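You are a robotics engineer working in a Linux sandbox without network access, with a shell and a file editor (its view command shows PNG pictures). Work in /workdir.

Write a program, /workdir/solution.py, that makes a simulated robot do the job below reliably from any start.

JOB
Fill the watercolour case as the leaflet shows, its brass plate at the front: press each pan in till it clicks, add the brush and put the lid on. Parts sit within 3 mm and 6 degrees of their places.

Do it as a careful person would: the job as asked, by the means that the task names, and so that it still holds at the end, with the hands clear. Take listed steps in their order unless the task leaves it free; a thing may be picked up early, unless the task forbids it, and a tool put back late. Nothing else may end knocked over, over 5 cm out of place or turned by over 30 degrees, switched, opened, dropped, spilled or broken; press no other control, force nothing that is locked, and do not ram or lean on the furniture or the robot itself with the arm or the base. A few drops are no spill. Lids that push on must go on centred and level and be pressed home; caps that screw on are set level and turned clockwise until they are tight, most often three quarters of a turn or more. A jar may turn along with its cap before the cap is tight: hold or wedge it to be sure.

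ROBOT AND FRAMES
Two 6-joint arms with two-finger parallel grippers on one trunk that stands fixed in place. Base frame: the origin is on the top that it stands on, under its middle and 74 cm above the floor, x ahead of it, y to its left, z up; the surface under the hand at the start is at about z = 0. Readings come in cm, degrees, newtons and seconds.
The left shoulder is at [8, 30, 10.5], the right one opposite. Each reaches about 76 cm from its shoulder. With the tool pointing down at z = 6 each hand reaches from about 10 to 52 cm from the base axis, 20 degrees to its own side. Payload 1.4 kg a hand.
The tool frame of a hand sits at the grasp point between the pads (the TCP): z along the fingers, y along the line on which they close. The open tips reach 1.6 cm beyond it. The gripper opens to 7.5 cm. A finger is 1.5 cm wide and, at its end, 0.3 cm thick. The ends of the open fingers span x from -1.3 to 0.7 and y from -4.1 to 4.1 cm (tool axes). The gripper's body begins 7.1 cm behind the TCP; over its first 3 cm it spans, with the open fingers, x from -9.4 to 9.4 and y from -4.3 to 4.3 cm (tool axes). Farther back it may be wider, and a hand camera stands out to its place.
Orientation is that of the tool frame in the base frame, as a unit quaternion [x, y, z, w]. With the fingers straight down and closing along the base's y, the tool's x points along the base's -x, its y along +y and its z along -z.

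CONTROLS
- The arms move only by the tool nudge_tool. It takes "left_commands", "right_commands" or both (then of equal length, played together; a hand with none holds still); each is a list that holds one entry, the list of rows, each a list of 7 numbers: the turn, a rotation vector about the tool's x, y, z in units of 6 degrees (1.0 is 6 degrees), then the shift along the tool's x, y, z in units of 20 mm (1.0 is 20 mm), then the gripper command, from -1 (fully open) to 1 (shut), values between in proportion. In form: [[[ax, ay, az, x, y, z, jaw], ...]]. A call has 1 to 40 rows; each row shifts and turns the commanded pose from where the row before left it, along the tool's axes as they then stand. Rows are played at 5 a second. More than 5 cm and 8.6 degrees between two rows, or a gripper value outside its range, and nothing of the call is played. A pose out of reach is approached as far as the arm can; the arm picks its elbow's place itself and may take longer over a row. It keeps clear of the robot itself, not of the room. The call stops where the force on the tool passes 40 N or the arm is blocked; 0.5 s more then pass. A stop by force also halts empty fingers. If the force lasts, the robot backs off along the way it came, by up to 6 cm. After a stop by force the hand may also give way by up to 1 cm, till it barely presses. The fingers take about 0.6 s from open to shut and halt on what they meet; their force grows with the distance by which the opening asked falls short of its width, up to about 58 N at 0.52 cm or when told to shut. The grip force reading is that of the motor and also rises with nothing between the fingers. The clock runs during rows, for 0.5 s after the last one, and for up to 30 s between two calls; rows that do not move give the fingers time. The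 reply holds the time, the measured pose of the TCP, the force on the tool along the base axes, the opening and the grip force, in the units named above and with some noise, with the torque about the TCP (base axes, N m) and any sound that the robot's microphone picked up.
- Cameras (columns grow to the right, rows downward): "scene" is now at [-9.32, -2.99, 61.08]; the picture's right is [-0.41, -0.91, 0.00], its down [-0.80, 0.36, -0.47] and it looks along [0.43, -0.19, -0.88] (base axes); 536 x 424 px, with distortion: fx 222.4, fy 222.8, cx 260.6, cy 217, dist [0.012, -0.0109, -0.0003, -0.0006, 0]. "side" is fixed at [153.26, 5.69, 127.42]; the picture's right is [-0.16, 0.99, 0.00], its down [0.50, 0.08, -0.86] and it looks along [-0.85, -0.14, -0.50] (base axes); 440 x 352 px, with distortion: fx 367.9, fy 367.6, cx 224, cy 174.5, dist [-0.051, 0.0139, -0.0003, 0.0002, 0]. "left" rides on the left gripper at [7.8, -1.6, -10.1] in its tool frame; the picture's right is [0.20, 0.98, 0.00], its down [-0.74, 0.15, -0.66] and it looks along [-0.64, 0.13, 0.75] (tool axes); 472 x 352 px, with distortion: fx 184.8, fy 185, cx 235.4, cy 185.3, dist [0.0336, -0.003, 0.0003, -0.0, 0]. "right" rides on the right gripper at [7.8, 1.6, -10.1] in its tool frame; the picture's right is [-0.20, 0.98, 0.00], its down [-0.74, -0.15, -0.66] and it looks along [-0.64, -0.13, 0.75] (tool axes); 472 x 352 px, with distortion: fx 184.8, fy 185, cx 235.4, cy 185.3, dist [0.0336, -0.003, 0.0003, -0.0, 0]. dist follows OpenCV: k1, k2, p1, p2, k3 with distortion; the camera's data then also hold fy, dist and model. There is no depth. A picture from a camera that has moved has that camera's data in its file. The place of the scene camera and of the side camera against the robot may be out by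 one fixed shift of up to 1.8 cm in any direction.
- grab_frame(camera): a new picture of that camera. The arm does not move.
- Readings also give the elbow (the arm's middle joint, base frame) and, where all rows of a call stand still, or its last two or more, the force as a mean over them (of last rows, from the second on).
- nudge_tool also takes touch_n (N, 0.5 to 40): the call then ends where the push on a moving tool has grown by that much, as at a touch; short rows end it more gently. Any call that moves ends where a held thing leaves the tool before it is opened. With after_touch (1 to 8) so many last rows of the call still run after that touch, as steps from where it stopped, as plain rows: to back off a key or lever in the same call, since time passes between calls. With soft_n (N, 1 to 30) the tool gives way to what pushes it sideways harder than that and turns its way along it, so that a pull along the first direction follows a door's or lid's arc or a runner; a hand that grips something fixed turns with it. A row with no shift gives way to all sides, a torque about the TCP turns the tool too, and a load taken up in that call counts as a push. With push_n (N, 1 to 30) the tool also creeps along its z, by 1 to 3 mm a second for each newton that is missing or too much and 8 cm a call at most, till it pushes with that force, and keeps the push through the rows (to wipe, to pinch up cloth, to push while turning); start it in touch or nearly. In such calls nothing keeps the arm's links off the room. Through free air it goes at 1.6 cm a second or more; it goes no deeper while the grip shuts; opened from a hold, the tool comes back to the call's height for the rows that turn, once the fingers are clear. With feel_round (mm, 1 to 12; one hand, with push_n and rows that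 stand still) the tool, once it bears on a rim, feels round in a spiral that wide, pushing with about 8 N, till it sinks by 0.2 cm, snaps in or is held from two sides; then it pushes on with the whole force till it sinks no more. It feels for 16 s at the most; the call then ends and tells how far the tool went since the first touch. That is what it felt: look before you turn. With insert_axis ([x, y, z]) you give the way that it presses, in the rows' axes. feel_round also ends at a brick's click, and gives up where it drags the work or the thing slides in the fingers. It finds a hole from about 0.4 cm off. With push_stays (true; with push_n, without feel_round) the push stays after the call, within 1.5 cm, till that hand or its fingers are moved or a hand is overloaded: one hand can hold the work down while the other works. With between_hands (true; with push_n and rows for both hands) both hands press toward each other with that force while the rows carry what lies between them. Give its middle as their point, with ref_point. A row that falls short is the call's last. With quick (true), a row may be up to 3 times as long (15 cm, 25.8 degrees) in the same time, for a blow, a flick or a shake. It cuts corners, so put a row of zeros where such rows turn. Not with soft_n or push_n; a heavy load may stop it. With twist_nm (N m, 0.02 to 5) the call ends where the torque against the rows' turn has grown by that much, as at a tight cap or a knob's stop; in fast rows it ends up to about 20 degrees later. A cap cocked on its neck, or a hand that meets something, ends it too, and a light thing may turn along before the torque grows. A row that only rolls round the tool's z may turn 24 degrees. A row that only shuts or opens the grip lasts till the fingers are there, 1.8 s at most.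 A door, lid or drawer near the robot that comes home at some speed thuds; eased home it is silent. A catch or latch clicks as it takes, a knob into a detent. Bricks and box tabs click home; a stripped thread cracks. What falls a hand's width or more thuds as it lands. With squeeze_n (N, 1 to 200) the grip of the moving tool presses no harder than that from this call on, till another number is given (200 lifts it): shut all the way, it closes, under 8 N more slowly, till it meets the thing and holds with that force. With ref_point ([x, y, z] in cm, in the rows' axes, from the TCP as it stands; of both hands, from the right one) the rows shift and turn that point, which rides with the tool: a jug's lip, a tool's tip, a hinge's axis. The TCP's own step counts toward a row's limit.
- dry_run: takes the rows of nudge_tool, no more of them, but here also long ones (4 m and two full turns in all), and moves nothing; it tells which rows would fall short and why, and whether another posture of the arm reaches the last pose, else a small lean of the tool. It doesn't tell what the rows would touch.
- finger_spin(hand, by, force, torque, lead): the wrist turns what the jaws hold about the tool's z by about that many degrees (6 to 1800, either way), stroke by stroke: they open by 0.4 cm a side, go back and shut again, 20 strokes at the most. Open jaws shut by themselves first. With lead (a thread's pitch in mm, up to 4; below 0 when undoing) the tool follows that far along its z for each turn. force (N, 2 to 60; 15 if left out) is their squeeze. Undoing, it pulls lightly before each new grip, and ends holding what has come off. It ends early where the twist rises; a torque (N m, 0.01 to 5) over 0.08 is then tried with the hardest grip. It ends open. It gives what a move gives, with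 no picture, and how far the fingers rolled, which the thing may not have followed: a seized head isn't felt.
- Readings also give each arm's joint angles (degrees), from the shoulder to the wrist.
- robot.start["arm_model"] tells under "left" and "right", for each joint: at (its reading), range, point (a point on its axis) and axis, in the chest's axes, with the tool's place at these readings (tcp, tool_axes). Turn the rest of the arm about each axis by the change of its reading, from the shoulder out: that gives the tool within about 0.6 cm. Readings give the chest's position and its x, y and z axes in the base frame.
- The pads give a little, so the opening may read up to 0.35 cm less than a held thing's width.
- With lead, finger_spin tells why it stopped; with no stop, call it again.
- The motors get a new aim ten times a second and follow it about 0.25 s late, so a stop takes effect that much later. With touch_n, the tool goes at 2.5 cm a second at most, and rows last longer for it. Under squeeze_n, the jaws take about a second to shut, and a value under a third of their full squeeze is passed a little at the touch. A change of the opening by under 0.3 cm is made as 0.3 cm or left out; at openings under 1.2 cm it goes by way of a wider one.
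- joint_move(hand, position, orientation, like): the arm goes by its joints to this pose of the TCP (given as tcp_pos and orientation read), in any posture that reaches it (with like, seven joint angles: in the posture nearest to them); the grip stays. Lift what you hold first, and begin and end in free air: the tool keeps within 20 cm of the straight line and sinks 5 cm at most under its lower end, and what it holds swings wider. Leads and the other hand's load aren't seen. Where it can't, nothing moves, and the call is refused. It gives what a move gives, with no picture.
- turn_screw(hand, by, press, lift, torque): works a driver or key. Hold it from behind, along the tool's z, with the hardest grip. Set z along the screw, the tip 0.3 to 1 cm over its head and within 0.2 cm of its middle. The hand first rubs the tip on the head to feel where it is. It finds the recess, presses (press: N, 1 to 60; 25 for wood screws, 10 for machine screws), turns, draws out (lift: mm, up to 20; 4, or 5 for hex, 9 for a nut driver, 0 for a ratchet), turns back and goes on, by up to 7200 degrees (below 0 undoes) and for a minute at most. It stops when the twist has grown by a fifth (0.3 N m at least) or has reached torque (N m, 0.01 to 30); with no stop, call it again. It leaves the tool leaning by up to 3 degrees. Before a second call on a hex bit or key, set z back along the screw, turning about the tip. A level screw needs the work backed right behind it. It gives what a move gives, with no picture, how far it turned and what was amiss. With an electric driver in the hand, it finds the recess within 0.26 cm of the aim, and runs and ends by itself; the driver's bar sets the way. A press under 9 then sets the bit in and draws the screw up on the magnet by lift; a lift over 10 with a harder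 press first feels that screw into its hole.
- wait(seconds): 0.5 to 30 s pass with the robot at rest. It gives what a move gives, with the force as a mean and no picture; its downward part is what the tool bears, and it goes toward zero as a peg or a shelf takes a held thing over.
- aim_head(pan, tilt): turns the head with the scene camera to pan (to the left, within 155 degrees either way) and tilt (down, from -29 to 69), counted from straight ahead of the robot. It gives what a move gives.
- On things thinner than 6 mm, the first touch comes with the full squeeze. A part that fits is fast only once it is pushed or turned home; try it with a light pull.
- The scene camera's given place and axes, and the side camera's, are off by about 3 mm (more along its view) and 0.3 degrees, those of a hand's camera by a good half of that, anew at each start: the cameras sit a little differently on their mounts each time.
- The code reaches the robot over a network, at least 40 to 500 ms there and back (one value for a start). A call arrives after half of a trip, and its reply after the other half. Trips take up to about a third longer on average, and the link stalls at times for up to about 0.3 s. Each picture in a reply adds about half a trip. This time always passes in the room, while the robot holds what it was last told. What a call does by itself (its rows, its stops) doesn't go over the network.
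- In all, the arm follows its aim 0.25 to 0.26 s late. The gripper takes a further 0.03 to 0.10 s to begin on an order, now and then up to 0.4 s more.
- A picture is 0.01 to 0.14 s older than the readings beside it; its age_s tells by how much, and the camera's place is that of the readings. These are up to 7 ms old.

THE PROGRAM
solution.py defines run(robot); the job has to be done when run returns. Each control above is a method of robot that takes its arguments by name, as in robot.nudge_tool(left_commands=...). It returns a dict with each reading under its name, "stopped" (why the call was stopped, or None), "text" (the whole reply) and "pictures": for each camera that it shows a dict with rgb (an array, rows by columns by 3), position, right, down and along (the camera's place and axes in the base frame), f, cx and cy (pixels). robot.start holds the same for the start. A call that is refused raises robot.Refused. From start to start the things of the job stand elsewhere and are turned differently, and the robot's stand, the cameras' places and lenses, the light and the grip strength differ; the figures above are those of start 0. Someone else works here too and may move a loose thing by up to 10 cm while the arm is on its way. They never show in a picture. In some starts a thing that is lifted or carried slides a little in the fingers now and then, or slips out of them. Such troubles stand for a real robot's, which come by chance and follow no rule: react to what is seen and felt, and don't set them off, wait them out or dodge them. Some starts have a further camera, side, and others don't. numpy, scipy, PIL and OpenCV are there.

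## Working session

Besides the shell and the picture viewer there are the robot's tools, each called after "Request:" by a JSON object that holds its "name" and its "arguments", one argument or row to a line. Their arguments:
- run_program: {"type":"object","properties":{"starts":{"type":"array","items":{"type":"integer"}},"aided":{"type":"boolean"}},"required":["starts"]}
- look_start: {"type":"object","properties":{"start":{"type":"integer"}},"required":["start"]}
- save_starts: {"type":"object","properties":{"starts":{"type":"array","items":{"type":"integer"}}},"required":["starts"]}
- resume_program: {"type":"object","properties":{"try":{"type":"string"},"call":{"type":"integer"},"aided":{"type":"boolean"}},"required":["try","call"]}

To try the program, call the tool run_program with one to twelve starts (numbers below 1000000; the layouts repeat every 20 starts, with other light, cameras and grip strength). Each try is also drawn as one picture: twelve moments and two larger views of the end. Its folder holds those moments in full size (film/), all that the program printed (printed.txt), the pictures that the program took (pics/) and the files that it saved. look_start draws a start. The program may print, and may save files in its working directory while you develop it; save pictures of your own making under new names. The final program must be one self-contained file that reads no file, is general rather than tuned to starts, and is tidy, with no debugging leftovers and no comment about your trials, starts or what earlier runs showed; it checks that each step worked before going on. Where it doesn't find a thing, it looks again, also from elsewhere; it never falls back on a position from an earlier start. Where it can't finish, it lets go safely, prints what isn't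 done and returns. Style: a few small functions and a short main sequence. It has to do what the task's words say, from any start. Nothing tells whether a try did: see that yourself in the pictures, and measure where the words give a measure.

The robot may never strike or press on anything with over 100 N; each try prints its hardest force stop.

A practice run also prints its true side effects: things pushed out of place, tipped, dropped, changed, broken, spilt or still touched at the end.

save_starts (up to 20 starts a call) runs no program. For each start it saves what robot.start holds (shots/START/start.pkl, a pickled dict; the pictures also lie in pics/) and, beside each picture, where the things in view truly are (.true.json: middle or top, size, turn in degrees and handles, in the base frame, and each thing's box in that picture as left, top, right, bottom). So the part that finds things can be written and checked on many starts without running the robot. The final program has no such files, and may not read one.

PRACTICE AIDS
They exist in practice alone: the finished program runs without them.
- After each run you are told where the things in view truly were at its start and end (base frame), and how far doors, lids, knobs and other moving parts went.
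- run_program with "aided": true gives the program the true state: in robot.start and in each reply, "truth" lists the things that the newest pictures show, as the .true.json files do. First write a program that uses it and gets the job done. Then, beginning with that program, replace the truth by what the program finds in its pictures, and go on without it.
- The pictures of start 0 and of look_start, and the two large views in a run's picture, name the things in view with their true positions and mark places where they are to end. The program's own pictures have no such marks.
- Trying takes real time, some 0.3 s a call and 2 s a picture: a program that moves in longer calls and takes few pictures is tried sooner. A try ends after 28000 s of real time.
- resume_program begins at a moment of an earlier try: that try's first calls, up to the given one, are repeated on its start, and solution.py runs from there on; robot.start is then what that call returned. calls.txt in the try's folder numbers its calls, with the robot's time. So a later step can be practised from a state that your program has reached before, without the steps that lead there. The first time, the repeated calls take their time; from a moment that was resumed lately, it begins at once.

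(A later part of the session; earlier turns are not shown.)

```bash
cd /workdir && cat src/b_w_find.py src/c_arm.py
```

```text
# ---------------------------------------------------------------- finding things

CELL = 1 / 3   # of the views from above in which things are looked for


def patches(picture, colour, shape, centre, radius):
    """Where a level rectangle (length, width, border, height) of this colour may be: (score, pose), best first."""
    length, width, border, height = shape
    span = np.arange(-round(length / 2 / CELL) - 12, round(length / 2 / CELL) + 13) * CELL
    steps = np.arange(-radius + span[0], radius + span[-1], CELL)
    grid = np.dstack(np.meshgrid(centre[0] + steps, centre[1] + steps, height))
    pixels = picture.project(grid)
    valid = np.float64(sample(picture.clear, pixels))
    found = alike(sample(picture.rgb, pixels), colour) * valid
    yaws, scores = np.arange(0, 180, min(10, 100 / length)), []
    for yaw in yaws:
        own = abs(apply(turn("Z", -yaw), np.dstack(np.meshgrid(span, span, 0))))
        inside = np.minimum(length / 2 - own[..., 0], width / 2 - own[..., 1])
        inside = np.minimum(inside, border - inside)
        means = [cv2.filter2D(found, -1, mask / mask.sum()) / np.maximum(cv2.filter2D(valid, -1, mask / mask.sum()), .6)
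                 for mask in (np.clip(inside / CELL + .5, 0, 1), (inside < -.4) & (inside > -1.4))]
        scores.append(means[0] - means[1])
    best = np.max(scores, 0) * (norm(grid[..., :2] - centre[:2], axis=2) < radius)
    peaks = np.argwhere((best > .12) & (best == ndimage.maximum_filter(best, 9)))
    return sorted(((best[i, j], flat(*grid[i, j], yaws[np.argmax([score[i, j] for score in scores])])) for i, j in peaks),
                  key=lambda patch: -patch[0])


def best_fit(picture, guesses, solids, play, off, least):
    where, share = max((fit(picture, guess, solids, play, off) for guess in guesses), key=lambda f: f[1], default=(None, 0))
    return where if share > least else None


def brass_first(picture, case):
    """The case's pose, turned round if the yellower of its two long walls is at the back."""
    strip = np.dstack(np.meshgrid(np.linspace(-2, 2, 9), [-8.3, -8.6], WALL))
    turned = [case, case @ turn("Z", 180)]
    pixels = [picture.project(apply(where, strip)) for where in turned]
    front, back = (np.median(tones(sample(picture.rgb, p)) @ [-1, 1, 0] * sample(picture.clear, p)) for p in pixels)
    return turned[int(back > front)] if max(front, back) > .1 else None


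def find_case(picture, near, radius, seated):
    solids, play = case_model(seated), (2, 2, 4, 2, 2, 1)
    guesses = [where @ shift(z=-3) for _, where in patches(picture, WOOD, (25.4, 18, 1.4, 3), near, radius)[:3]]
    case = best_fit(picture, guesses, solids, play, 2, .25)
    case = None if case is None else brass_first(picture, case)
    return None if case is None else best_fit(picture, [case], solids, play, .6, .5)


def find_lid(picture, near, radius):
    guesses = [where @ flat(0, 0, -3.2, yaw) for height in (BOARD, WALL)
               for _, where in patches(picture, BEECH, (2.8, 2.8, 9, height + 3.2), near, radius)[:2] for yaw in range(0, 180, 12)]
    lid = best_fit(picture, guesses, lid_model(), (2, 2, 6, 1, 1, 1), 1.5, .25)
    return None if lid is None else best_fit(picture, [lid], lid_model(), (2, 2, 2, 1, 1, 1), .6, .45)


def find_brush(picture, near, radius):
    guesses = [where @ turn("Z", yaw) @ shift(x) for _, where in patches(picture, LACQUER, (14, 1, 9, RESTS), near, radius)[:2]
               for yaw in (0, 180) for x in (-1.5, .5, 2.5, 4.5)]
    return best_fit(picture, guesses, brush_model(), (.1, 2, 4, 1.5, 1, .6), 1.5, .45)


def pan_guesses(picture, near, radius, colour, least):
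    """Where a pan may be by its colour alone, the likeliest place first."""
    found = patches(picture, PAINTS[colour], (4.1, 2.7, 9, BOARD + PAN_HEIGHT), near, radius)
    return [where @ flat(0, 0, -PAN_HEIGHT, 90) for score, where in found[:5] if score > least]


# ---------------------------------------------------------------- the arms

UPPER_ARM, FOREARM, WRIST, TOOL = 26.4, (-6.0, 24.5), 7.4, (4.4, 0, 16.63)
LOWEST = np.array([-140, -60, 25, -80, -80, -115])
HIGHEST = np.array([140, 110, 165, 84, 80, 115])
FRICTION = np.array([.22, .55, .48, .36, .32, .34])   # by how much each joint trails its command
TIP = 1.6          # the fingertips lie this far beyond the TCP
FULL_GAP = 7.5
CARRY = 8.0        # at this height of the TCP, a held thing clears everything


def grip(x=0, y=0, z=0, yaw=0, lean=0):
    """The tool's pose with its fingertips at this point. At yaw 0 the camera is toward -x; a negative lean lowers it."""
    return flat(x, y, z, yaw) @ turn("Y", 180 + lean) @ shift(z=-TIP)


class Linkage:
    """The geometry of one arm."""

    def __init__(self, hand):
        self.base = np.array([6.0, 30.0 if hand == "left" else -30.0, 10.5])

    def links(self, q):
        """The frames of the upper arm, the forearm and the tool."""
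        upper = pose(self.base) @ turn("Z", q[0]) @ shift(2) @ turn("Y", q[1])
        fore = upper @ shift(z=UPPER_ARM) @ turn("Y", q[2])
        wrist = fore @ shift(FOREARM[0], 0, FOREARM[1]) @ turn("Y", q[3]) @ shift(z=WRIST)
        return upper, fore, wrist @ turn("XZ", q[4:]) @ pose(TOOL)

    def forward(self, q):
        return self.links(q)[2]

    def polar(self, tool):
        """Bearing, radius and height of the wrist, then the tool's pitch, swing and roll."""
        x, y, z = apply(tool, -np.array(TOOL)) - self.base
        bearing = np.degrees(np.arctan2(y, x))
        pitch, swing, roll = Rotation.from_matrix((turn("Z", -bearing) @ tool)[:3, :3]).as_euler("YXZ", degrees=True)
        return np.array([bearing, np.hypot(x, y), z, pitch % 360, swing, roll])

    def joints(self, tool):
        bearing, r, z, pitch, swing, roll = self.polar(tool)
        r, z = r - 2 - WRIST * np.sin(np.radians(pitch)), z - WRIST * np.cos(np.radians(pitch))
        a, b = UPPER_ARM, np.hypot(*FOREARM)
        bend = np.arccos(np.clip((r * r + z * z - a * a - b * b) / (2 * a * b), -1, 1))
        shoulder = np.degrees(np.arctan2(r, z) - np.arctan2(b * np.sin(bend), a + b * np.cos(bend)))
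        elbow = np.degrees(bend - np.arctan2(*FOREARM))
        return np.array([bearing, shoulder, elbow, pitch - shoulder - elbow, swing, roll])

    def path(self, start, end, step):
        """Poses from start to end that swing round the arm's base."""
        a, b = self.polar(start), self.polar(end)

        def between(t):
            p = a + (b - a) * t
            tool = pose(self.base) @ turn("Z", p[0]) @ shift(p[1], 0, p[2]) @ turn("YXZ", p[3:]) @ pose(TOOL)
            return shift(z=start[2, 3] + (end[2, 3] - start[2, 3]) * t - tool[2, 3]) @ tool

        parts = np.array([untwist(inv(between(t)) @ between(t + 1 / 8)) for t in np.arange(8) / 8])
        count = int(np.ceil(8 * max(norm(parts[:, :3], axis=1).max() / 7, norm(parts[:, 3:], axis=1).max() / step, .1)))
        return [between(t) for t in np.linspace(0, 1, count + 1)[1:]]

    def solids(self, tool):
        upper, fore, tool = self.links(self.joints(tool))
        return (placed(upper, [block(both(5), both(5), (-5, 31), DARK)])
                + placed(fore, [block((-10, 4), both(5), (-4, 32), DARK)])
                + placed(tool, [block(both(9.4), both(5), (-24, -7), DARK), block((-4, 2), both(5.5), (-7, 2), DARK)])
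                + placed(pose(self.base), [block(both(5), both(11), (-11, -9), DARK), block(both(5), both(5), (-9, 0), DARK)]))


class Arm(Linkage):
    """One arm with its hand and camera. Poses given to it are true ones: it allows for the offsets of its joints."""

    def __init__(self, robot, hand):
        super().__init__(hand)
        self.robot, self.hand = robot, hand
        self.note(robot.start)
        self.aim = self.home = self.reading   # aim is the commanded pose
        self.gap, self.clicked = FULL_GAP, False
        self.held = self.taken_at = None      # what it holds, in the tool frame, and the tool's pose when it took it
        self.caution = 0                      # added to all margins of reach
        self.mount = self.given_mount = inv(self.reading) @ camera_pose(robot.start["pictures"][hand])
        self.offsets = np.zeros(6)
        slopes = self.slopes(lambda tool: tool[:3, 3])
        self.doubt = inv(np.eye(6) / 2 ** 2 + slopes.T @ slopes / .4 ** 2)

    def note(self, reply):
        rotation = Rotation.from_quat(reply[self.hand + "_orientation"]).as_matrix()
        self.reading, self.width = pose(reply[self.hand + "_tcp_pos"], rotation), reply[self.hand + "_finger_gap"]

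    def tool(self):
        return self.forward(self.joints(self.reading) + self.offsets)

    def reaches(self, tool, margin=0):
        """Whether the joints allow this pose, with fingers and camera clear of both arms' bases."""
        q, foot, margin = self.joints(tool) - self.offsets, pose(self.base), margin + self.caution
        return (np.all((LOWEST + 2 * margin < q) & (q < HIGHEST - 2 * margin))
                and apart(tool, foot) > 14.5 + margin and apart(tool @ self.mount, foot) > 10 + margin
                and apart(tool, pose(self.base * [1, -1, 1])) > 24 + margin)

    def eased(self, tool):
        """The pose, leant outward or drawn outward as little as brings it within reach."""
        outward = flat(*tool[:3, 3], self.polar(tool)[0])
        near = apart(tool, pose(self.base)) < 25
        for amount in range(0, 45, 2):
            eased = outward @ (shift(amount / 4) if near else turn("Y", -amount)) @ inv(outward) @ tool
            if self.reaches(eased, -self.caution):
                return eased
        return tool

    def play(self, aims, **options):
        """Sends the commanded pose through the given ones, a row each."""
        rows = []
        for aim in aims:
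            change = untwist(inv(self.aim) @ aim)
            parts = 1 + int(max(norm(change[:3]) / 8.5, norm(change[3:]) / 4.9))
            rows += [[*(change / parts / [6, 6, 6, 2, 2, 2]).tolist(), 1 - 2 * self.gap / FULL_GAP]] * parts
            self.aim = self.aim @ np.linalg.matrix_power(twist(change / parts), parts)
        for first in range(0, len(rows), 40):
            self.send(rows[first:first + 40], options)

    def send(self, rows, options):
        try:
            reply = self.robot.nudge_tool(**{self.hand + "_commands": [rows]}, **options)
        except self.robot.Refused as refusal:
            self.aim = self.reading
            raise Trouble(refusal)
        self.note(reply)
        self.clicked = (self.clicked or "heard: snap" in reply["text"]) and "heard: pop" not in reply["text"]
        slipped = self.held is not None and (self.width < .3 or "left the tool" in reply["text"])
        short = "out of reach" in reply["text"] and apart(self.aim, self.reading) > 2
        if slipped:
            self.held = None
        if short:
            self.caution = min(self.caution + .7, 2)
        if reply["stopped"] or slipped or short:
            self.aim = self.reading
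            raise Trouble(reply["stopped"] or f"the {self.hand} hand " + ("lost its hold" if slipped else "fell short"))

    def move(self, *targets, step=1.5, free=True):
        """Goes through the targets, leading each joint by its friction. free says that the hand meets nothing."""
        poses = [self.reading]
        for target in targets:
            poses += self.path(poses[-1], self.forward(self.joints(target) - self.offsets), step)
        start = q = self.joints(poses[0])
        lead, aims = np.clip(self.joints(self.aim) - q, -FRICTION, FRICTION), []
        for goal in map(self.joints, poses[1:]):
            moving = abs(goal - q) > .06
            lead, q = np.where(moving, np.sign(goal - q) * FRICTION, lead), np.where(moving, goal, q)
            aims.append(self.forward(q + lead))
        self.play(aims + aims[-1:] * 2 * free)
        if free:   # where the joints stopped otherwise than friction explains, weight or drift has shifted the aim
            q = self.joints(self.reading)
            lag = self.joints(self.aim) - q
            excess = lag - np.where(abs(q - start) > .12, lead, np.clip(lag, -FRICTION, FRICTION))
            self.aim = self.forward(q + lag - excess + .5 * np.clip(excess, -.4, .4))

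    def settle(self, target, tolerance):
        """Goes to the target and takes out what the soft joints leave over; tolerance is along the tool's axes."""
        for tries_left in range(6, -1, -1):
            miss = untwist(inv(target) @ self.tool())
            if not tries_left or norm(miss[3:] / tolerance) < 1 and norm(miss[:3]) < 1.5:
                break
            self.move(target, step=1)
        if norm(miss[3:]) > .8:
            raise Trouble(f"the {self.hand} hand did not get to its place")

    def raised(self, tool):
        return self.eased(shift(z=max(CARRY - tool[2, 3], 0)) @ tool)

    def rise(self):
        now = self.tool()
        if now[2, 3] < CARRY - .8:
            self.move(self.eased(shift(z=min(2, CARRY - .8 - now[2, 3])) @ now), self.raised(now))

    def travel(self, target):
        """Goes up, across and down to the target."""
        self.rise()
        self.move(self.raised(target), self.eased(target), step=3.5)

    def rest(self):
        if apart(self.tool(), self.home) > 3:
            self.travel(self.home)

    def press(self, target, depths=(2.2, 3.4)):
        """Leans on what is under the hand, harder with each depth, and eases off. Tells whether it clicked."""
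        for depth in depths:
            if not self.clicked:
                self.move(shift(z=-depth) @ target, step=1, free=False)
        self.move(self.tool(), free=False)
        return self.clicked

    def take(self, thing, hold, width, squeeze=50):
        """Grips a thing of this width; hold is the tool's pose in the thing's frame."""
        self.settle(thing @ hold, (.3, .3, .13))
        self.gap, self.taken_at, self.clicked = 0, self.tool(), False
        self.play([self.aim], squeeze_n=squeeze)
        if abs(self.width - width) > .45:
            raise Trouble("the fingers did not close on it")
        left_over = [0, 1, 0, 1, 0, 1]   # the pads square the thing up and centre it
        self.held = inv(hold @ twist(untwist(inv(thing @ hold) @ self.tool()) * left_over))

    def release(self, opening=1.1):
        """Opens the fingers by so much, and lifts them clear."""
        self.held, self.gap = None, min(self.width + opening, FULL_GAP)
        self.play([self.aim])
        self.rise()

    def set_down(self, target):
        self.travel(shift(z=2.5) @ target)
        self.move(shift(z=-.15) @ target, step=.6, free=False)
        self.release()

    def slopes(self, measure):
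        """How a measure of the tool's pose changes with each joint."""
        q = self.joints(self.reading) + self.offsets
        return np.stack([measure(self.forward(q + step)) - measure(self.forward(q - step)) for step in np.eye(6) / 2], 1)

    def learn(self, seen, height, spread):
        """Adjusts the offsets so that a thing seen at this pose stands level at its height; gives its pose anew."""
        relative = inv(self.tool()) @ seen

        def miss(tool):
            thing = tool @ relative
            return np.r_[np.degrees(thing[:2, 2]), thing[2, 3] - height]

        slopes = self.slopes(miss)
        self.doubt += np.eye(6) * .1 ** 2
        gain = self.doubt @ slopes.T @ inv(slopes @ self.doubt @ slopes.T + np.diag(np.square(spread)))
        self.offsets = self.offsets - gain @ miss(self.tool())
        self.doubt -= gain @ slopes @ self.doubt
        return self.tool() @ relative

    def calibrate(self, data):
        """Finds where the camera truly sits, from the fingertips in its picture."""
        picture, fingers = Picture(data), finger_model(self.width)
        picture.place = self.mount
        picture.clear[205:] = 0
        where, share = fit(picture, np.eye(4), fingers[:2], (.1, .1, .1, .25, .25, .25), around=fingers[2:])
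        if share > .6:
            self.mount = inv(where) @ self.mount

    def look(self):
        picture = Picture(self.robot.grab_frame(camera=self.hand)["pictures"][self.hand])
        self.reading = picture.place @ inv(self.given_mount)
        picture.place = self.tool() @ self.mount
        picture.clear[250:] = 0   # the gripper's body
        picture.in_the_way = placed(self.tool(), finger_model(self.width))
        picture.hide(picture.in_the_way, 2)
        return picture
```

```bash
cd /workdir && sed -n 1,330p src/d_job.py
```

```text
# ---------------------------------------------------------------- keeping track of the things

WORKPLACE = np.array([28.0, -15.0])   # the middle of the area in which the search begins
CASE_HALF, PAN_HALF = np.array([12.5, 8.8]), np.array([PAN_WIDTH, PAN_LENGTH]) / 2


def clearances(where, half, points):
    """How far each point is outside a level rectangle with these half sides."""
    own = abs(apply(inv(level(where)), points)[:, :2]) - half
    return norm(np.maximum(own, 0), axis=1) + np.minimum(own.max(1), 0)


def facing(thing, like):
    """Of the two poses of a thing that looks the same turned round, the one nearer to like."""
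    return thing if thing[:3, 0] @ like[:3, 0] > 0 else thing @ turn("Z", 180)


class Bench:
    """The two arms and the last known poses of the things."""

    def __init__(self, robot):
        self.robot, self.left, self.right = robot, Arm(robot, "left"), Arm(robot, "right")
        self.right.home = self.right.eased(grip(26, -52, 9, -20))
        self.head_error = np.zeros(3)
        self.case = self.lid = self.brush = None
        self.pans = {}       # the loose ones
        self.cells = []      # where pans lay at first, on their board
        self.seated = []
        self.mishaps = 0     # in the present step
        self.strays = []     # where a hand last let go of something in such a mishap
        self.brush_slip = 0  # how far the brush ends up along its axis from where it is aimed

    def overview(self):
        """Takes the arms aside and gives the head camera's picture."""
        self.left.rest()
        self.right.rest()
        picture = Picture(self.robot.grab_frame(camera="scene")["pictures"]["scene"])
        picture.place[:3, 3] -= self.head_error
        picture.hide(self.left.solids(self.left.reading) + self.right.solids(self.right.reading), 0)
        return picture

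    def views(self, near):
        """Pictures from the right hand, from several spots round a place."""
        foot = self.right.base * [1, 1, 0]
        for x, y, roll in ((0, 0, 0), (0, 0, 70), (0, 0, -70), (-9, 0, 0), (9, 0, 0), (0, 10, 0), (0, -10, 0)):
            x, y = near + [x, y] - foot[:2]
            bearing, radius = np.clip(np.degrees(np.arctan2(y, x)), -65, 60), np.clip(np.hypot(x, y), 21, 40)
            self.right.travel(pose(foot) @ turn("Z", bearing) @ grip(radius, 0, 10, -roll))
            yield self.right.look()

    def seek(self, name, find, places, pictures=()):
        """Looks for a thing round each of the places, first in the given pictures and then with the right hand."""
        for near in places:
            for picture in itertools.chain(pictures, self.views(near)):
                found = find(picture, near, 24)
                if found is not None:
                    return found
        raise Trouble(f"the {name} was not found")

    def find_case(self, picture, near, radius):
        return find_case(picture, near, radius, self.seated)

    def find_pan(self, picture, near, radius, colour):
        """In a hand's picture; neither another pan nor an empty pocket will do."""
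        for guess in pan_guesses(picture, near, radius, colour, 0):
            pan = best_fit(picture, [guess], pan_model(colour), (4, 4, 6, 1, 1, .8), 1, .4)
            if (pan is not None and pan[2, 3] > (.7 if self.in_case(pan) else -.8)
                    and all(norm((pan - other)[:3, 3]) > 1.5 for other in self.other_pans(colour))):
                return pan
        return None

    def survey(self):
        """Finds the case and the loose pans anew."""
        picture = self.overview()
        case = self.seek("case", self.find_case, [WORKPLACE if self.case is None else self.case[:2, 3]], [picture])
        self.case = flat(*case[:2, 3], 0, yaw_of(case))
        picture.hide(placed(case, case_model()), 1)
        if self.lid is not None:
            picture.hide(placed(self.lid, [block(both(13), both(9), (0, 1), DARK)]), 1)
        near = np.mean([cell[:2, 3] for cell in self.cells], 0) if self.cells else case[:2, 3] + [0, 28]
        self.pans = {colour: pan for colour in PAINTS if colour not in self.seated
                     for pan in pan_guesses(picture, near, 27, colour, .2)[:1]}
        return case

    def sight_case(self, picture, around=()):
        """Fits the case in the right hand's picture, which also trues the arm."""
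        case, share = fit(picture, self.case, case_model(self.seated), (2, 2, 2, 1, 1, 1), 1.3, around)
        if share < .5:
            raise Trouble("the case is not where it was")
        return case

    def true_up(self, picture):
        """Trues the right arm against the case."""
        self.case = self.right.learn(self.sight_case(picture), 0, (.3, .3, .1))

    def sight_held(self, solids, play):
        """Fits what the right hand holds, and the case under it."""
        arm = self.right
        picture = arm.look()
        thing, share = fit(picture, arm.tool() @ arm.held, solids, play, .5, placed(self.case, case_model(self.seated)))
        if share > .4:
            arm.held = inv(arm.tool()) @ thing
        picture.hide(placed(arm.tool() @ arm.held, solids), 2)
        self.true_up(picture)

    def in_case(self, thing):
        return clearances(self.case, CASE_HALF, [thing[:3, 3]])[0] < 0

    def other_pans(self, colour):
        return [pan for other, pan in self.pans.items() if other != colour] + [self.case @ pocket(c) for c in self.seated]

    def room(self, points, colour):
        """How far these points are from the other pans and the case's walls, where those stand higher."""
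        height = points[:, 2].min()
        rooms = [clearances(pan, PAN_HALF, points) for pan in self.other_pans(colour) if pan[2, 3] + PAN_HEIGHT > height]
        if height < WALL:
            rooms.append(abs(clearances(self.case, CASE_HALF - .4, points)) - .4)
        return np.min(rooms, initial=3)


def sight(arm, thing, solids, play, name):
    """Fits a thing that should be near this pose in a new picture from the hand."""
    thing, share = fit(arm.look(), thing, solids, play, .8)
    if share < .4:
        raise Trouble(f"the {name} is not where it was")
    return thing


def get_bearings(bench):
    """Trues the arms and the head camera against the case, and finds the lid, the brush and the pans."""
    for arm in (bench.left, bench.right):
        arm.calibrate(bench.robot.start["pictures"][arm.hand])
    before, right = bench.survey(), bench.right
    bench.case = right.learn(bench.seek("case", bench.find_case, [before[:2, 3]]), 0, (.3, .3, .1))
    right.travel(grip(*bench.case[:2, 3], 7, 80))
    bench.true_up(right.look())
    by_hand = bench.case
    bench.lid = bench.seek("lid", find_lid, [by_hand[:2, 3] - [0, 27]], [bench.overview()])
    bench.brush = bench.seek("brush", find_brush, [bench.lid[:2, 3] - [0, 10]])
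    after = bench.survey()
    if apart(before, after) > .6:
        raise Trouble("the case was moved")
    bench.head_error += after[:3, 3] - by_hand[:3, 3]
    bench.survey()
    bench.cells = list(bench.pans.values())


# ---------------------------------------------------------------- the case

PAN_GRIP = 1.1   # how high above a pan's foot the fingertips take it, so that they stay clear of the steel plate
LEANS = (-6, -13, -20)


def brush_grip(bench, case, margin):
    """A grip that reaches both the brush and its place in the case, or None."""
    for lean, x, yaw in itertools.product((0, 10, -10, 20), (0, 1.5), (0, 180)):
        hold = grip(x, 0, -.5, yaw, lean)
        places = [case @ shift(z=z) @ hold for z in (CRADLE, 6)]
        if bench.right.reaches(bench.brush @ hold) and all(bench.right.reaches(place, margin) for place in places):
            return hold
    return None


def workable(bench, case, margin):
    """Whether the brass plate is at the front and the right hand reaches all places in the case."""
    places = [case @ pocket(colour) @ grip(0, 0, PAN_GRIP, 180, LEANS[1]) for colour in PAINTS if colour not in bench.seated]
    return (abs(wrap(yaw_of(case) + 90)) < 30 and all(bench.right.reaches(place, margin) for place in places)
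            and brush_grip(bench, case, margin) is not None)


def better_place(bench):
    """A workable pose for the case, near the present one and clear of the boards."""
    x, y = bench.case[:2, 3]
    pans = [pan[:3, 3] for pan in bench.cells + list(bench.pans.values())]
    rim = edge_points(placed(bench.lid, [block(*map(both, CASE_HALF), (0, .1), DARK)]), 1)[0]

    def cost(case):
        room = min(clearances(case, CASE_HALF, pans).min() - 3.5, clearances(case, CASE_HALF, rim).min() - 1.5)
        return apart(case, bench.case) + abs(yaw_of(case) + 90) / 10 + 10 * max(2 - room, 0)

    places = itertools.product(np.arange(24, max(x, 30) + 1), y + np.arange(-12, 13), [0], (-90, -80, -70))
    for case in sorted(itertools.starmap(flat, places), key=cost):
        if workable(bench, case, 2):
            return case
    raise Trouble("there is no room for the case")


def shift_case(bench, goal):
    """Takes the case by a wall and carries it to the goal, or as far toward it as the wrist turns."""
    arm, start = bench.right, level(bench.case)
    way, angle = goal[:3, 3] - start[:3, 3], wrap(yaw_of(goal) - yaw_of(start))
    walls = [(0, -8.4, 0), (0, 8.4, 0), (12.1, 0, 90), (-12.1, 0, 90)]
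    for part, (x, y, yaw), flip in itertools.product((1, .6, .3), walls, (0, 180)):
        hold = grip(x, y, PLATE + .4, yaw + flip)
        stations = [pose(way * t) @ start @ turn("Z", angle * t) for t in np.linspace(0, part, 7)]
        if all(arm.reaches(shift(z=2) @ station @ hold, 1.5) for station in stations):
            break
    else:
        raise Trouble("no wall of the case is within reach")
    arm.gap = 2.6
    for go, height in ((arm.travel, 4), (arm.move, 2.5)):
        go(shift(z=height) @ bench.case @ hold)
        bench.true_up(arm.look())
    arm.settle(shift(z=2.2) @ bench.case @ hold, .4)
    arm.take(bench.case, hold, .78, 200)
    arm.held = None   # after a mishap it is let go where it is
    arm.move(*[shift(z=2.5) @ station @ hold for station in stations], step=1, free=False)
    arm.move(stations[-1] @ hold, step=.7, free=False)
    arm.release(1.8)
    bench.case = stations[-1]


def ready_case(bench):
    """Looks at everything anew, and sets the case so that it can be worked on."""
    bench.survey()
    for _ in range(4):
        if workable(bench, bench.case, .7):
            return
        shift_case(bench, better_place(bench))
        bench.survey()
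    raise Trouble("the case could not be set straight")


def fit_in(bench, seat, solids, half, way, lift, play):
    """Dips a corner of the held thing into its seat in the case, draws it against the rim, levels it and presses.

    way says which corner, and lift how much higher the opposite sides are meanwhile. Tells whether it clicked.
    """
    arm, corner, slopes = bench.right, shift(*way * half), way * np.degrees(lift / half / 2)

    def at(x, y, z, pitch=1, roll=1):
        tilt = corner @ turn("XY", [-roll * slopes[1], pitch * slopes[0]]) @ inv(corner)
        return bench.case @ seat @ shift(*way * [x, y], z) @ tilt @ inv(arm.held)

    for go, height in ((arm.travel, 3.8), (arm.move, 2.2)):
        go(at(-.35, -.35, height))
        bench.sight_held(solids, play)
    arm.settle(at(-.35, -.35, 2.1), .35)
    arm.settle(at(-.35, -.35, .9), (.17, .17, .3))
    for station in ((-.35, -.35, -.1), (.6, .6, -.35), (.6, .5, -.4, 1, 0), (.5, .1, -.6, 0, 0)):
        arm.move(at(*station), step=.5, free=False)
    inside = (inv(bench.case @ seat) @ arm.tool() @ arm.held)[2, 3] < .45
    return arm.press(at(0, 0, 0, 0, 0), (2.2, 3.4) if inside else (2.2,))


# ---------------------------------------------------------------- the pans

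def pan_width(hold):
    return PAN_LENGTH if abs(hold[1, 1]) > .7 else PAN_WIDTH


def finger_room(bench, colour, pan, hold):
    tips = [(x, side * (pan_width(hold) / 2 + .9), TIP) for x in (-.8, 0, .7) for side in (-1, 1)]
    return bench.room(apply(pan @ hold, tips), colour)


def pan_grips(bench, arm, colour, pan, yaws):
    """The grips that reach a pan and leave room for the fingers; yaws 0 and 180 take it by its ends."""
    holds = [grip(0, 0, PAN_GRIP, yaw, lean) for lean in LEANS for yaw in yaws]
    if arm is bench.right and apart(pan, bench.left.home) < 18:
        return []
    return [hold for hold in holds if arm.reaches(pan @ hold, 1.5) and finger_room(bench, colour, pan, hold) > .35]


def take_pan(bench, arm, colour, hold):
    """Picks a pan up, and gives the pose that it had."""
    pan = bench.pans[colour]
    arm.gap = pan_width(hold) + 1.4
    arm.travel(shift(z=3.8) @ pan @ hold)
    seen = bench.find_pan(arm.look(), pan[:2, 3], 4, colour)
    if seen is None:
        raise Trouble(f"the {colour} pan is not where it was")
    pan = facing(seen, pan)
    if tilt_of(pan) < 9 and any(apart(pan, cell) < 2 for cell in bench.cells):
        pan = level(arm.learn(pan, BOARD, (2, 2, .2)))
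    for height in (2.4, 1.4):
        arm.move(shift(z=height) @ settled(pan) @ hold)
        pan = settled(sight(arm, settled(pan), pan_model(colour), (.7, .7, 4, .6, .6, .3), f"{colour} pan"))
    arm.settle(shift(z=1.3) @ pan @ hold, (.35, .35, .6))
    arm.take(pan, hold, pan_width(hold) - .1)
    return pan


def free_cell(bench, arm, colour, hold):
    """A free place on the board that this arm reaches, and from which the right hand can take the pan by its ends."""
    outline = [(x, y, 0) for x in both(PAN_HALF[0]) for y in both(PAN_HALF[1])] + [(0, 0, 0)]
    spots = [flat(*cell[:2, 3], BOARD, yaw) for cell in bench.cells for yaw in (90, -90)]
    spots = [spot for spot in spots if bench.room(apply(spot, outline), colour) > 1 and not bench.in_case(spot)
             and arm.reaches(spot @ hold, 1) and pan_grips(bench, bench.right, colour, spot, (0, 180))]
    return min(spots, key=lambda spot: apart(spot, bench.case) / 3 - bench.room(apply(spot, outline), colour), default=None)


def bring_pan_near(bench, colour):
    """Moves a pan that the right hand cannot take by its ends to where it can."""
    pan = bench.pans[colour]

    def strain(option):
        arm, hold = option
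        lean = tilt_of(hold @ turn("X", 180))
        return abs(arm.joints(pan @ hold)[5]) / 60 + lean / 20 - min(finger_room(bench, colour, pan, hold), 1)

    options = [(arm, hold) for arm in (bench.left, bench.right) for hold in pan_grips(bench, arm, colour, pan, (90, 270, 0, 180))]
    for arm, hold in sorted(options, key=strain):
        spot = free_cell(bench, arm, colour, hold)
        if spot is not None:
            (bench.left if arm is bench.right else bench.right).rest()
            error = (take_pan(bench, arm, colour, hold) - pan)[:3, 3] * [1, 1, 0]
            return arm.set_down(pose(error * (norm(error) < 2.5)) @ spot @ inv(arm.held))
    raise Trouble(f"the {colour} pan is out of reach")


def pick_pan(bench, colour):
    """Gets a pan into the right hand, by its ends."""
    search = bench.mishaps % 2 and bench.strays
    for _ in range(3):
        ready_case(bench)
        if search or colour not in bench.pans:
            found = bench.seek(f"{colour} pan", lambda *view: bench.find_pan(*view, colour), bench.strays or [bench.case[:2, 3]])
            bench.pans[colour], search = settled(found), False
        holds = pan_grips(bench, bench.right, colour, bench.pans[colour], (0, 180))
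        if holds:
            return take_pan(bench, bench.right, colour, holds[0])
        bring_pan_near(bench, colour)
    raise Trouble(f"the {colour} pan could not be brought within reach")


def press_with_fingertips(bench, colour):
    """For a pan that lies in its pocket but has not clicked."""
    arm, hold = bench.right, pocket(colour) @ grip(0, 0, PAN_HEIGHT, 180, LEANS[1])
    arm.travel(shift(z=2.5) @ bench.case @ hold)
```

```bash
cd /workdir && sed -n 331,800p src/d_job.py; cat dev/hook.py; cat dev/mk.sh
```

```text
    picture = arm.look()
    case = bench.sight_case(picture)
    pan, _ = fit(picture, case @ pocket(colour), pan_model(colour), (2, 2, 2, .3, .3, .3), .6, placed(case, case_model(bench.seated)))
    if apart(pan, case @ pocket(colour)) < .5:
        arm.gap = 2.2
        arm.settle(shift(z=1.2) @ case @ hold, .3)
        arm.press(case @ hold, (0, 2.2, 3.6))
        arm.rise()


def add_pan(bench, colour):
    arm, seat = bench.right, pocket(colour)
    pick_pan(bench, colour)
    arm.held = facing(arm.held, inv(grip(yaw=180)))
    for side in (1, -1):
        if fit_in(bench, seat, pan_model(colour), PAN_HALF, np.array([-np.sign(seat[0, 3]), side]), .4, (.3, 2, .3, .3, .05, .2)):
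            break
    bench.strays = [arm.tool()[:2, 3]]
    arm.release()
    if not arm.clicked:
        press_with_fingertips(bench, colour)
    if not arm.clicked:
        raise Trouble(f"the {colour} pan did not click")
    bench.seated.append(colour)


# ---------------------------------------------------------------- the brush and the lid

def take_brush(bench):
    arm, solids = bench.right, brush_model()
    bench.brush = brush = bench.seek("brush", find_brush, bench.strays + [bench.brush[:2, 3]])
    hold = brush_grip(bench, bench.case, 0)
    if hold is None:
        raise Trouble("the brush is out of reach")
    arm.gap = 2 if bench.in_case(brush) else 3
    arm.travel(shift(z=4.5) @ level(brush) @ hold @ shift(3))   # from here both ends show
    brush = sight(arm, brush, solids, (.1, 2, 2, 1, .6, .6), "brush")
    arm.move(shift(z=1.8) @ level(brush) @ hold)
    brush = sight(arm, brush, solids, (.1, .3, 2, .03, .5, .03), "brush")
    arm.settle(shift(z=1.4) @ level(brush) @ hold, (.4, .13, .4))
    arm.take(brush, inv(brush) @ level(brush) @ hold, 1.0, 25)


def add_brush(bench):
    """Lays the brush in its cradles, bristles to the right, and checks it from the side."""
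    arm, solids = bench.right, brush_model()

    def at(height):
        return bench.case @ shift(-bench.brush_slip, 0, CRADLE + height) @ inv(arm.held)

    ready_case(bench)
    take_brush(bench)
    for go, height in ((arm.travel, 3.2), (arm.move, 1.6)):
        go(at(height))
        bench.sight_held(solids, (.1, 1, .5, .03, .05, .03))
    arm.settle(at(1.2), (.2, .15, .3))
    arm.settle(at(.25), (.1, .3, .25))
    arm.move(at(-.1), step=.3, free=False)
    bench.strays = [arm.tool()[:2, 3]]
    arm.release(.6)
    arm.travel(bench.case @ grip(0, -2, 6.5, 90))
    picture = arm.look()
    case = bench.sight_case(picture)
    bench.brush, share = fit(picture, case @ shift(z=CRADLE), solids, (.1, 2, 3, 1, .5, .5), 1, placed(case, case_model(bench.seated)))
    miss = untwist(inv(case @ shift(z=CRADLE)) @ bench.brush)
    if share < .5 or norm(miss[:3]) > 3 or abs(miss[4]) > .25 or miss[5] > .45:
        raise Trouble("the brush is not in its cradles")
    if abs(miss[3]) > .18:
        bench.brush_slip += .6 * miss[3]
        raise Trouble("the brush is not centred")


def take_lid(bench):
    """Takes the lid by its knob, and gives the seat in the case that suits this grip."""
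    arm = bench.right
    bench.lid = lid = bench.seek("lid", find_lid, bench.strays + [bench.lid[:2, 3]])
    options = [(grip(z=1.3, yaw=yaw), shift(z=WALL - LIP) @ turn("Z", flip)) for yaw in range(0, 360, 15) for flip in (0, 180)]

    def strain(option):
        tools = [place @ option[0] for place in (lid, bench.case @ option[1])]
        return max(abs(arm.joints(tool)[5]) + 180 * (not arm.reaches(tool, 1)) for tool in tools)

    hold, seat = min(options, key=strain)
    arm.gap = 5
    for go, height in ((arm.travel, 4.5), (arm.move, 2.7)):
        go(shift(z=height) @ lid @ hold)
        lid = sight(arm, lid, lid_model(), (2, 2, 2, 1, 1, 1), "lid")
    arm.take(lid, hold, 2.85)
    arm.move(shift(z=5) @ arm.tool())
    return seat


def add_lid(bench):
    """Puts the lid on and checks that none of its corners stands on the rim."""
    arm, solids = bench.right, lid_model()
    ready_case(bench)
    seat = take_lid(bench)
    fit_in(bench, seat, solids, CASE_HALF - .85, np.array([1, 1]) * (-1) ** bench.mishaps, .6, (2, 2, 2, .2, .2, .2))
    bench.strays = [arm.tool()[:2, 3]]
    arm.release(2)
    arm.move(shift(z=4) @ arm.tool())
    picture = arm.look()
    case = bench.sight_case(picture, placed(bench.case @ seat, solids))
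    lid, share = fit(picture, case @ seat, solids, (2, 2, 2, .5, .5, .5), .8, placed(case, case_model(bench.seated)))
    corners = apply(inv(case @ seat) @ lid, [(x, y, 0) for x in both(CASE_HALF[0]) for y in both(CASE_HALF[1])])
    if share < .45 or corners[:, 2].max() > .38 or apart(lid, case) > .3:
        raise Trouble("the lid is not home")


# ---------------------------------------------------------------- the job

def let_go(bench):
    """After a mishap: puts back what a hand still holds, and opens it."""
    for arm in (bench.left, bench.right):
        if arm.gap == 0:
            with suppress(Trouble):
                if arm.held is not None:
                    arm.set_down(arm.taken_at)
            with suppress(Trouble):
                arm.release(1.2 if arm.gap == 0 else 0)
            bench.strays = [arm.tool()[:2, 3]]


def attempt(step, bench, *colour):
    """Does a step, and begins it afresh after a mishap."""
    bench.strays = []
    for bench.mishaps in range(8):
        try:
            return step(bench, *colour)
        except Trouble as trouble:
            reason = str(trouble)
            print(f"Mishap: {reason}.")
            let_go(bench)
    raise Trouble(reason)


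def run(robot):
    bench, colours = Bench(robot), list(PAINTS)
    to_do = [f"the {colour} pan" for colour in colours] + ["the brush", "the lid"]
    try:
        attempt(get_bearings, bench)
        for first in range(0, len(colours), 3):   # the leaflet adds three pans in each of its steps
            for colour in sorted(colours[first:first + 3], key=lambda c: apart(bench.pans.get(c, bench.case), pose(bench.right.base))):
                attempt(add_pan, bench, colour)
                to_do.remove(f"the {colour} pan")
        for step in (add_brush, add_lid):
            attempt(step, bench)
            to_do.pop(0)
        print("Done: the pans are clicked in, the brush is in and the lid is on.")
    except Trouble as trouble:
        print(f"Not done: {', '.join(to_do)}, because {trouble}.")
    for arm in (bench.left, bench.right):
        with suppress(Trouble):
            arm.rest()

# ======== dev hooks
import sys,pickle,os,time,traceback
np.set_printoptions(precision=2,suppress=True,linewidth=200,legacy='1.25')
def xyzy(T): return 'None' if T is None else '[%.2f %.2f %.2f | %.1f t%.1f]'%(*T[:3,3],yaw_of(T),tilt_of(T))
class Spy:
    def __init__(s,r): s.r=r;s.start=r.start;s.truth={t['name']:t for t in r.start.get('truth',[])};s.Refused=r.Refused;s.n=0;s.t=0;s.f=open('trace.txt','w',buffering=1)
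    def __getattr__(s,k):
        def f(**a):
            r=getattr(s.r,k)(**a);s.n+=1;s.last=r;s.t=r.get('time_s',s.t)
            for t in r.get('truth',[]) or []: s.truth[t['name']]=t
            if k=='nudge_tool':
                h='left' if 'left_commands' in a else 'right';rows=a[h+'_commands'][0]
                ex=[l for l in r['text'].split('\n') if not l.startswith(('left_','right_','chest','head','time_s','stops so far','right joints','left joints','hardest'))]
                s.f.write(f"{s.n} t{r['time_s']} {h} n{len(rows)} { {k:v for k,v in a.items() if 'commands' not in k} or ''} p{r[h+'_tcp_pos']} F{r[h+'_contact_force']} g{r[h+'_finger_gap']} {ex or ''}\n")
            return r
        return f
SPY=[None];DEPTH=[0];BENCH=[None]
def say(*a): SPY[0].f.write('  '*DEPTH[0]+'# '+' '.join(map(str,a))+'\n')
def tru(n):
    t=[v for k,v in SPY[0].truth.items() if n in k]
    return (t[0]['centre'],t[0]['yaw'],t[0]['tilt']) if t else ''
CUR=['']
def rel(n):
    t=[v for k,v in SPY[0].truth.items() if n in k];c=SPY[0].truth.get('watercolour case')
    return (apply(inv(flat(*c['centre'][:2],0,c['yaw'])),t[0]['centre']),wrap(t[0]['yaw']-c['yaw']),t[0]['tilt']) if t and c else ''
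def finally_truth(name,a):
    if name in('add_pan','fit_in','bring_pan_near','press_with_fingertips','add_brush','add_lid'): say('truth',name,CUR[0],tru(CUR[0]),'rel',rel(CUR[0]))
def wrapfn(name):
    f=globals()[name]
    def g(*a,**k):
        say('>',name,SPY[0].n,*[x if isinstance(x,(str,int)) else xyzy(x) for x in a if isinstance(x,(str,int)) or getattr(x,'shape',0)==(4,4)])
        if name in('add_pan','add_brush','add_lid') and not DEPTH[0]:
            b=a[0];st={k:v for k,v in vars(b).items() if k not in('robot','left','right')}
            for h in('left','right'): st[h]={k:v for k,v in vars(getattr(b,h)).items() if k!='robot'};pass
            pickle.dump(st,open(f'state{SPY[0].n}.pkl','wb'))
        if name.startswith('add_'): CUR[0]=a[1]+' w' if name=='add_pan' else name[4:]
        DEPTH[0]+=1
        try: r=f(*a,**k)
        except Trouble as e: say('TROUBLE',name,e);finally_truth(name,a);raise
        finally: DEPTH[0]-=1
        finally_truth(name,a)
        if r is not None or name.startswith('find'): say('<',name,xyzy(r) if r is None or getattr(r,'shape',0)==(4,4) else r)
        return r
    g.__name__=name;globals()[name]=g
for n in 'get_bearings shift_case better_place take_pan bring_pan_near fit_in press_with_fingertips add_pan take_brush add_brush add_lid let_go take_lid roll_pan'.split():
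    if n in globals(): wrapfn(n)
_fit=fit;QUIET=[0];PICS=[]
def fit(picture,guess,solids,*a,**k):
    T,q=_fit(picture,guess,solids,*a,**k)
    if not QUIET[0]: say('fit',len(solids),'q%.2f'%q,xyzy(T),'d',untwist(inv(guess)@T))
    return T,q
def quiet(name):
    f=globals()[name]
    def g(*a,**k):
        QUIET[0]+=1
        try: r=f(*a,**k)
        finally: QUIET[0]-=1
        say(name,xyzy(r))
        return r
    globals()[name]=g
for n in('find_case','find_lid','find_brush'): quiet(n)
_look=Arm.look
def look(self):
    p=_look(self);d=SPY[0].last['pictures'][self.hand]
    os.makedirs('log',exist_ok=True);pickle.dump(dict(data=d,place=p.place,tool=self.tool(),width=self.width,held=self.held,case=BENCH[0].case,seated=list(BENCH[0].seated),truth=dict(SPY[0].truth)),open(f'log/{SPY[0].n}.pkl','wb'))
    say('look',SPY[0].n,self.hand,xyzy(self.tool()),'off',self.offsets);return p
Arm.look=look
_move=Arm.move;MOVES=[]
def move(self,*t,**k):
    q0=self.joints(self.reading);a0=self.joints(self.aim);sag=0
    try: _move(self,*t,**k)
    finally:
        MOVES.append((SPY[0].n,self.hand,k.get('free',True),q0,a0,self.joints(t[-1])-self.offsets,self.joints(self.aim),self.joints(self.reading),sag))
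        say('miss',(self.tool()-t[-1])[:3,3]) if k.get('step',1)<3 else None
Arm.move=move
_init=Bench.__init__
def init(self,robot): _init(self,robot);BENCH[0]=self
Bench.__init__=init
_run=run
def run(robot):
    SPY[0]=Spy(robot);t0=time.process_time()
    try: (globals().get('experiment') or _run)(SPY[0])
    except Exception: print(traceback.format_exc()[-900:]);say(traceback.format_exc())
    pickle.dump(MOVES,open('moves.pkl','wb'));say('END cpu',round(time.process_time()-t0))
cd /workdir; (cat src/*.py; for f in "$@"; do cat $f; done) > solution.py
```

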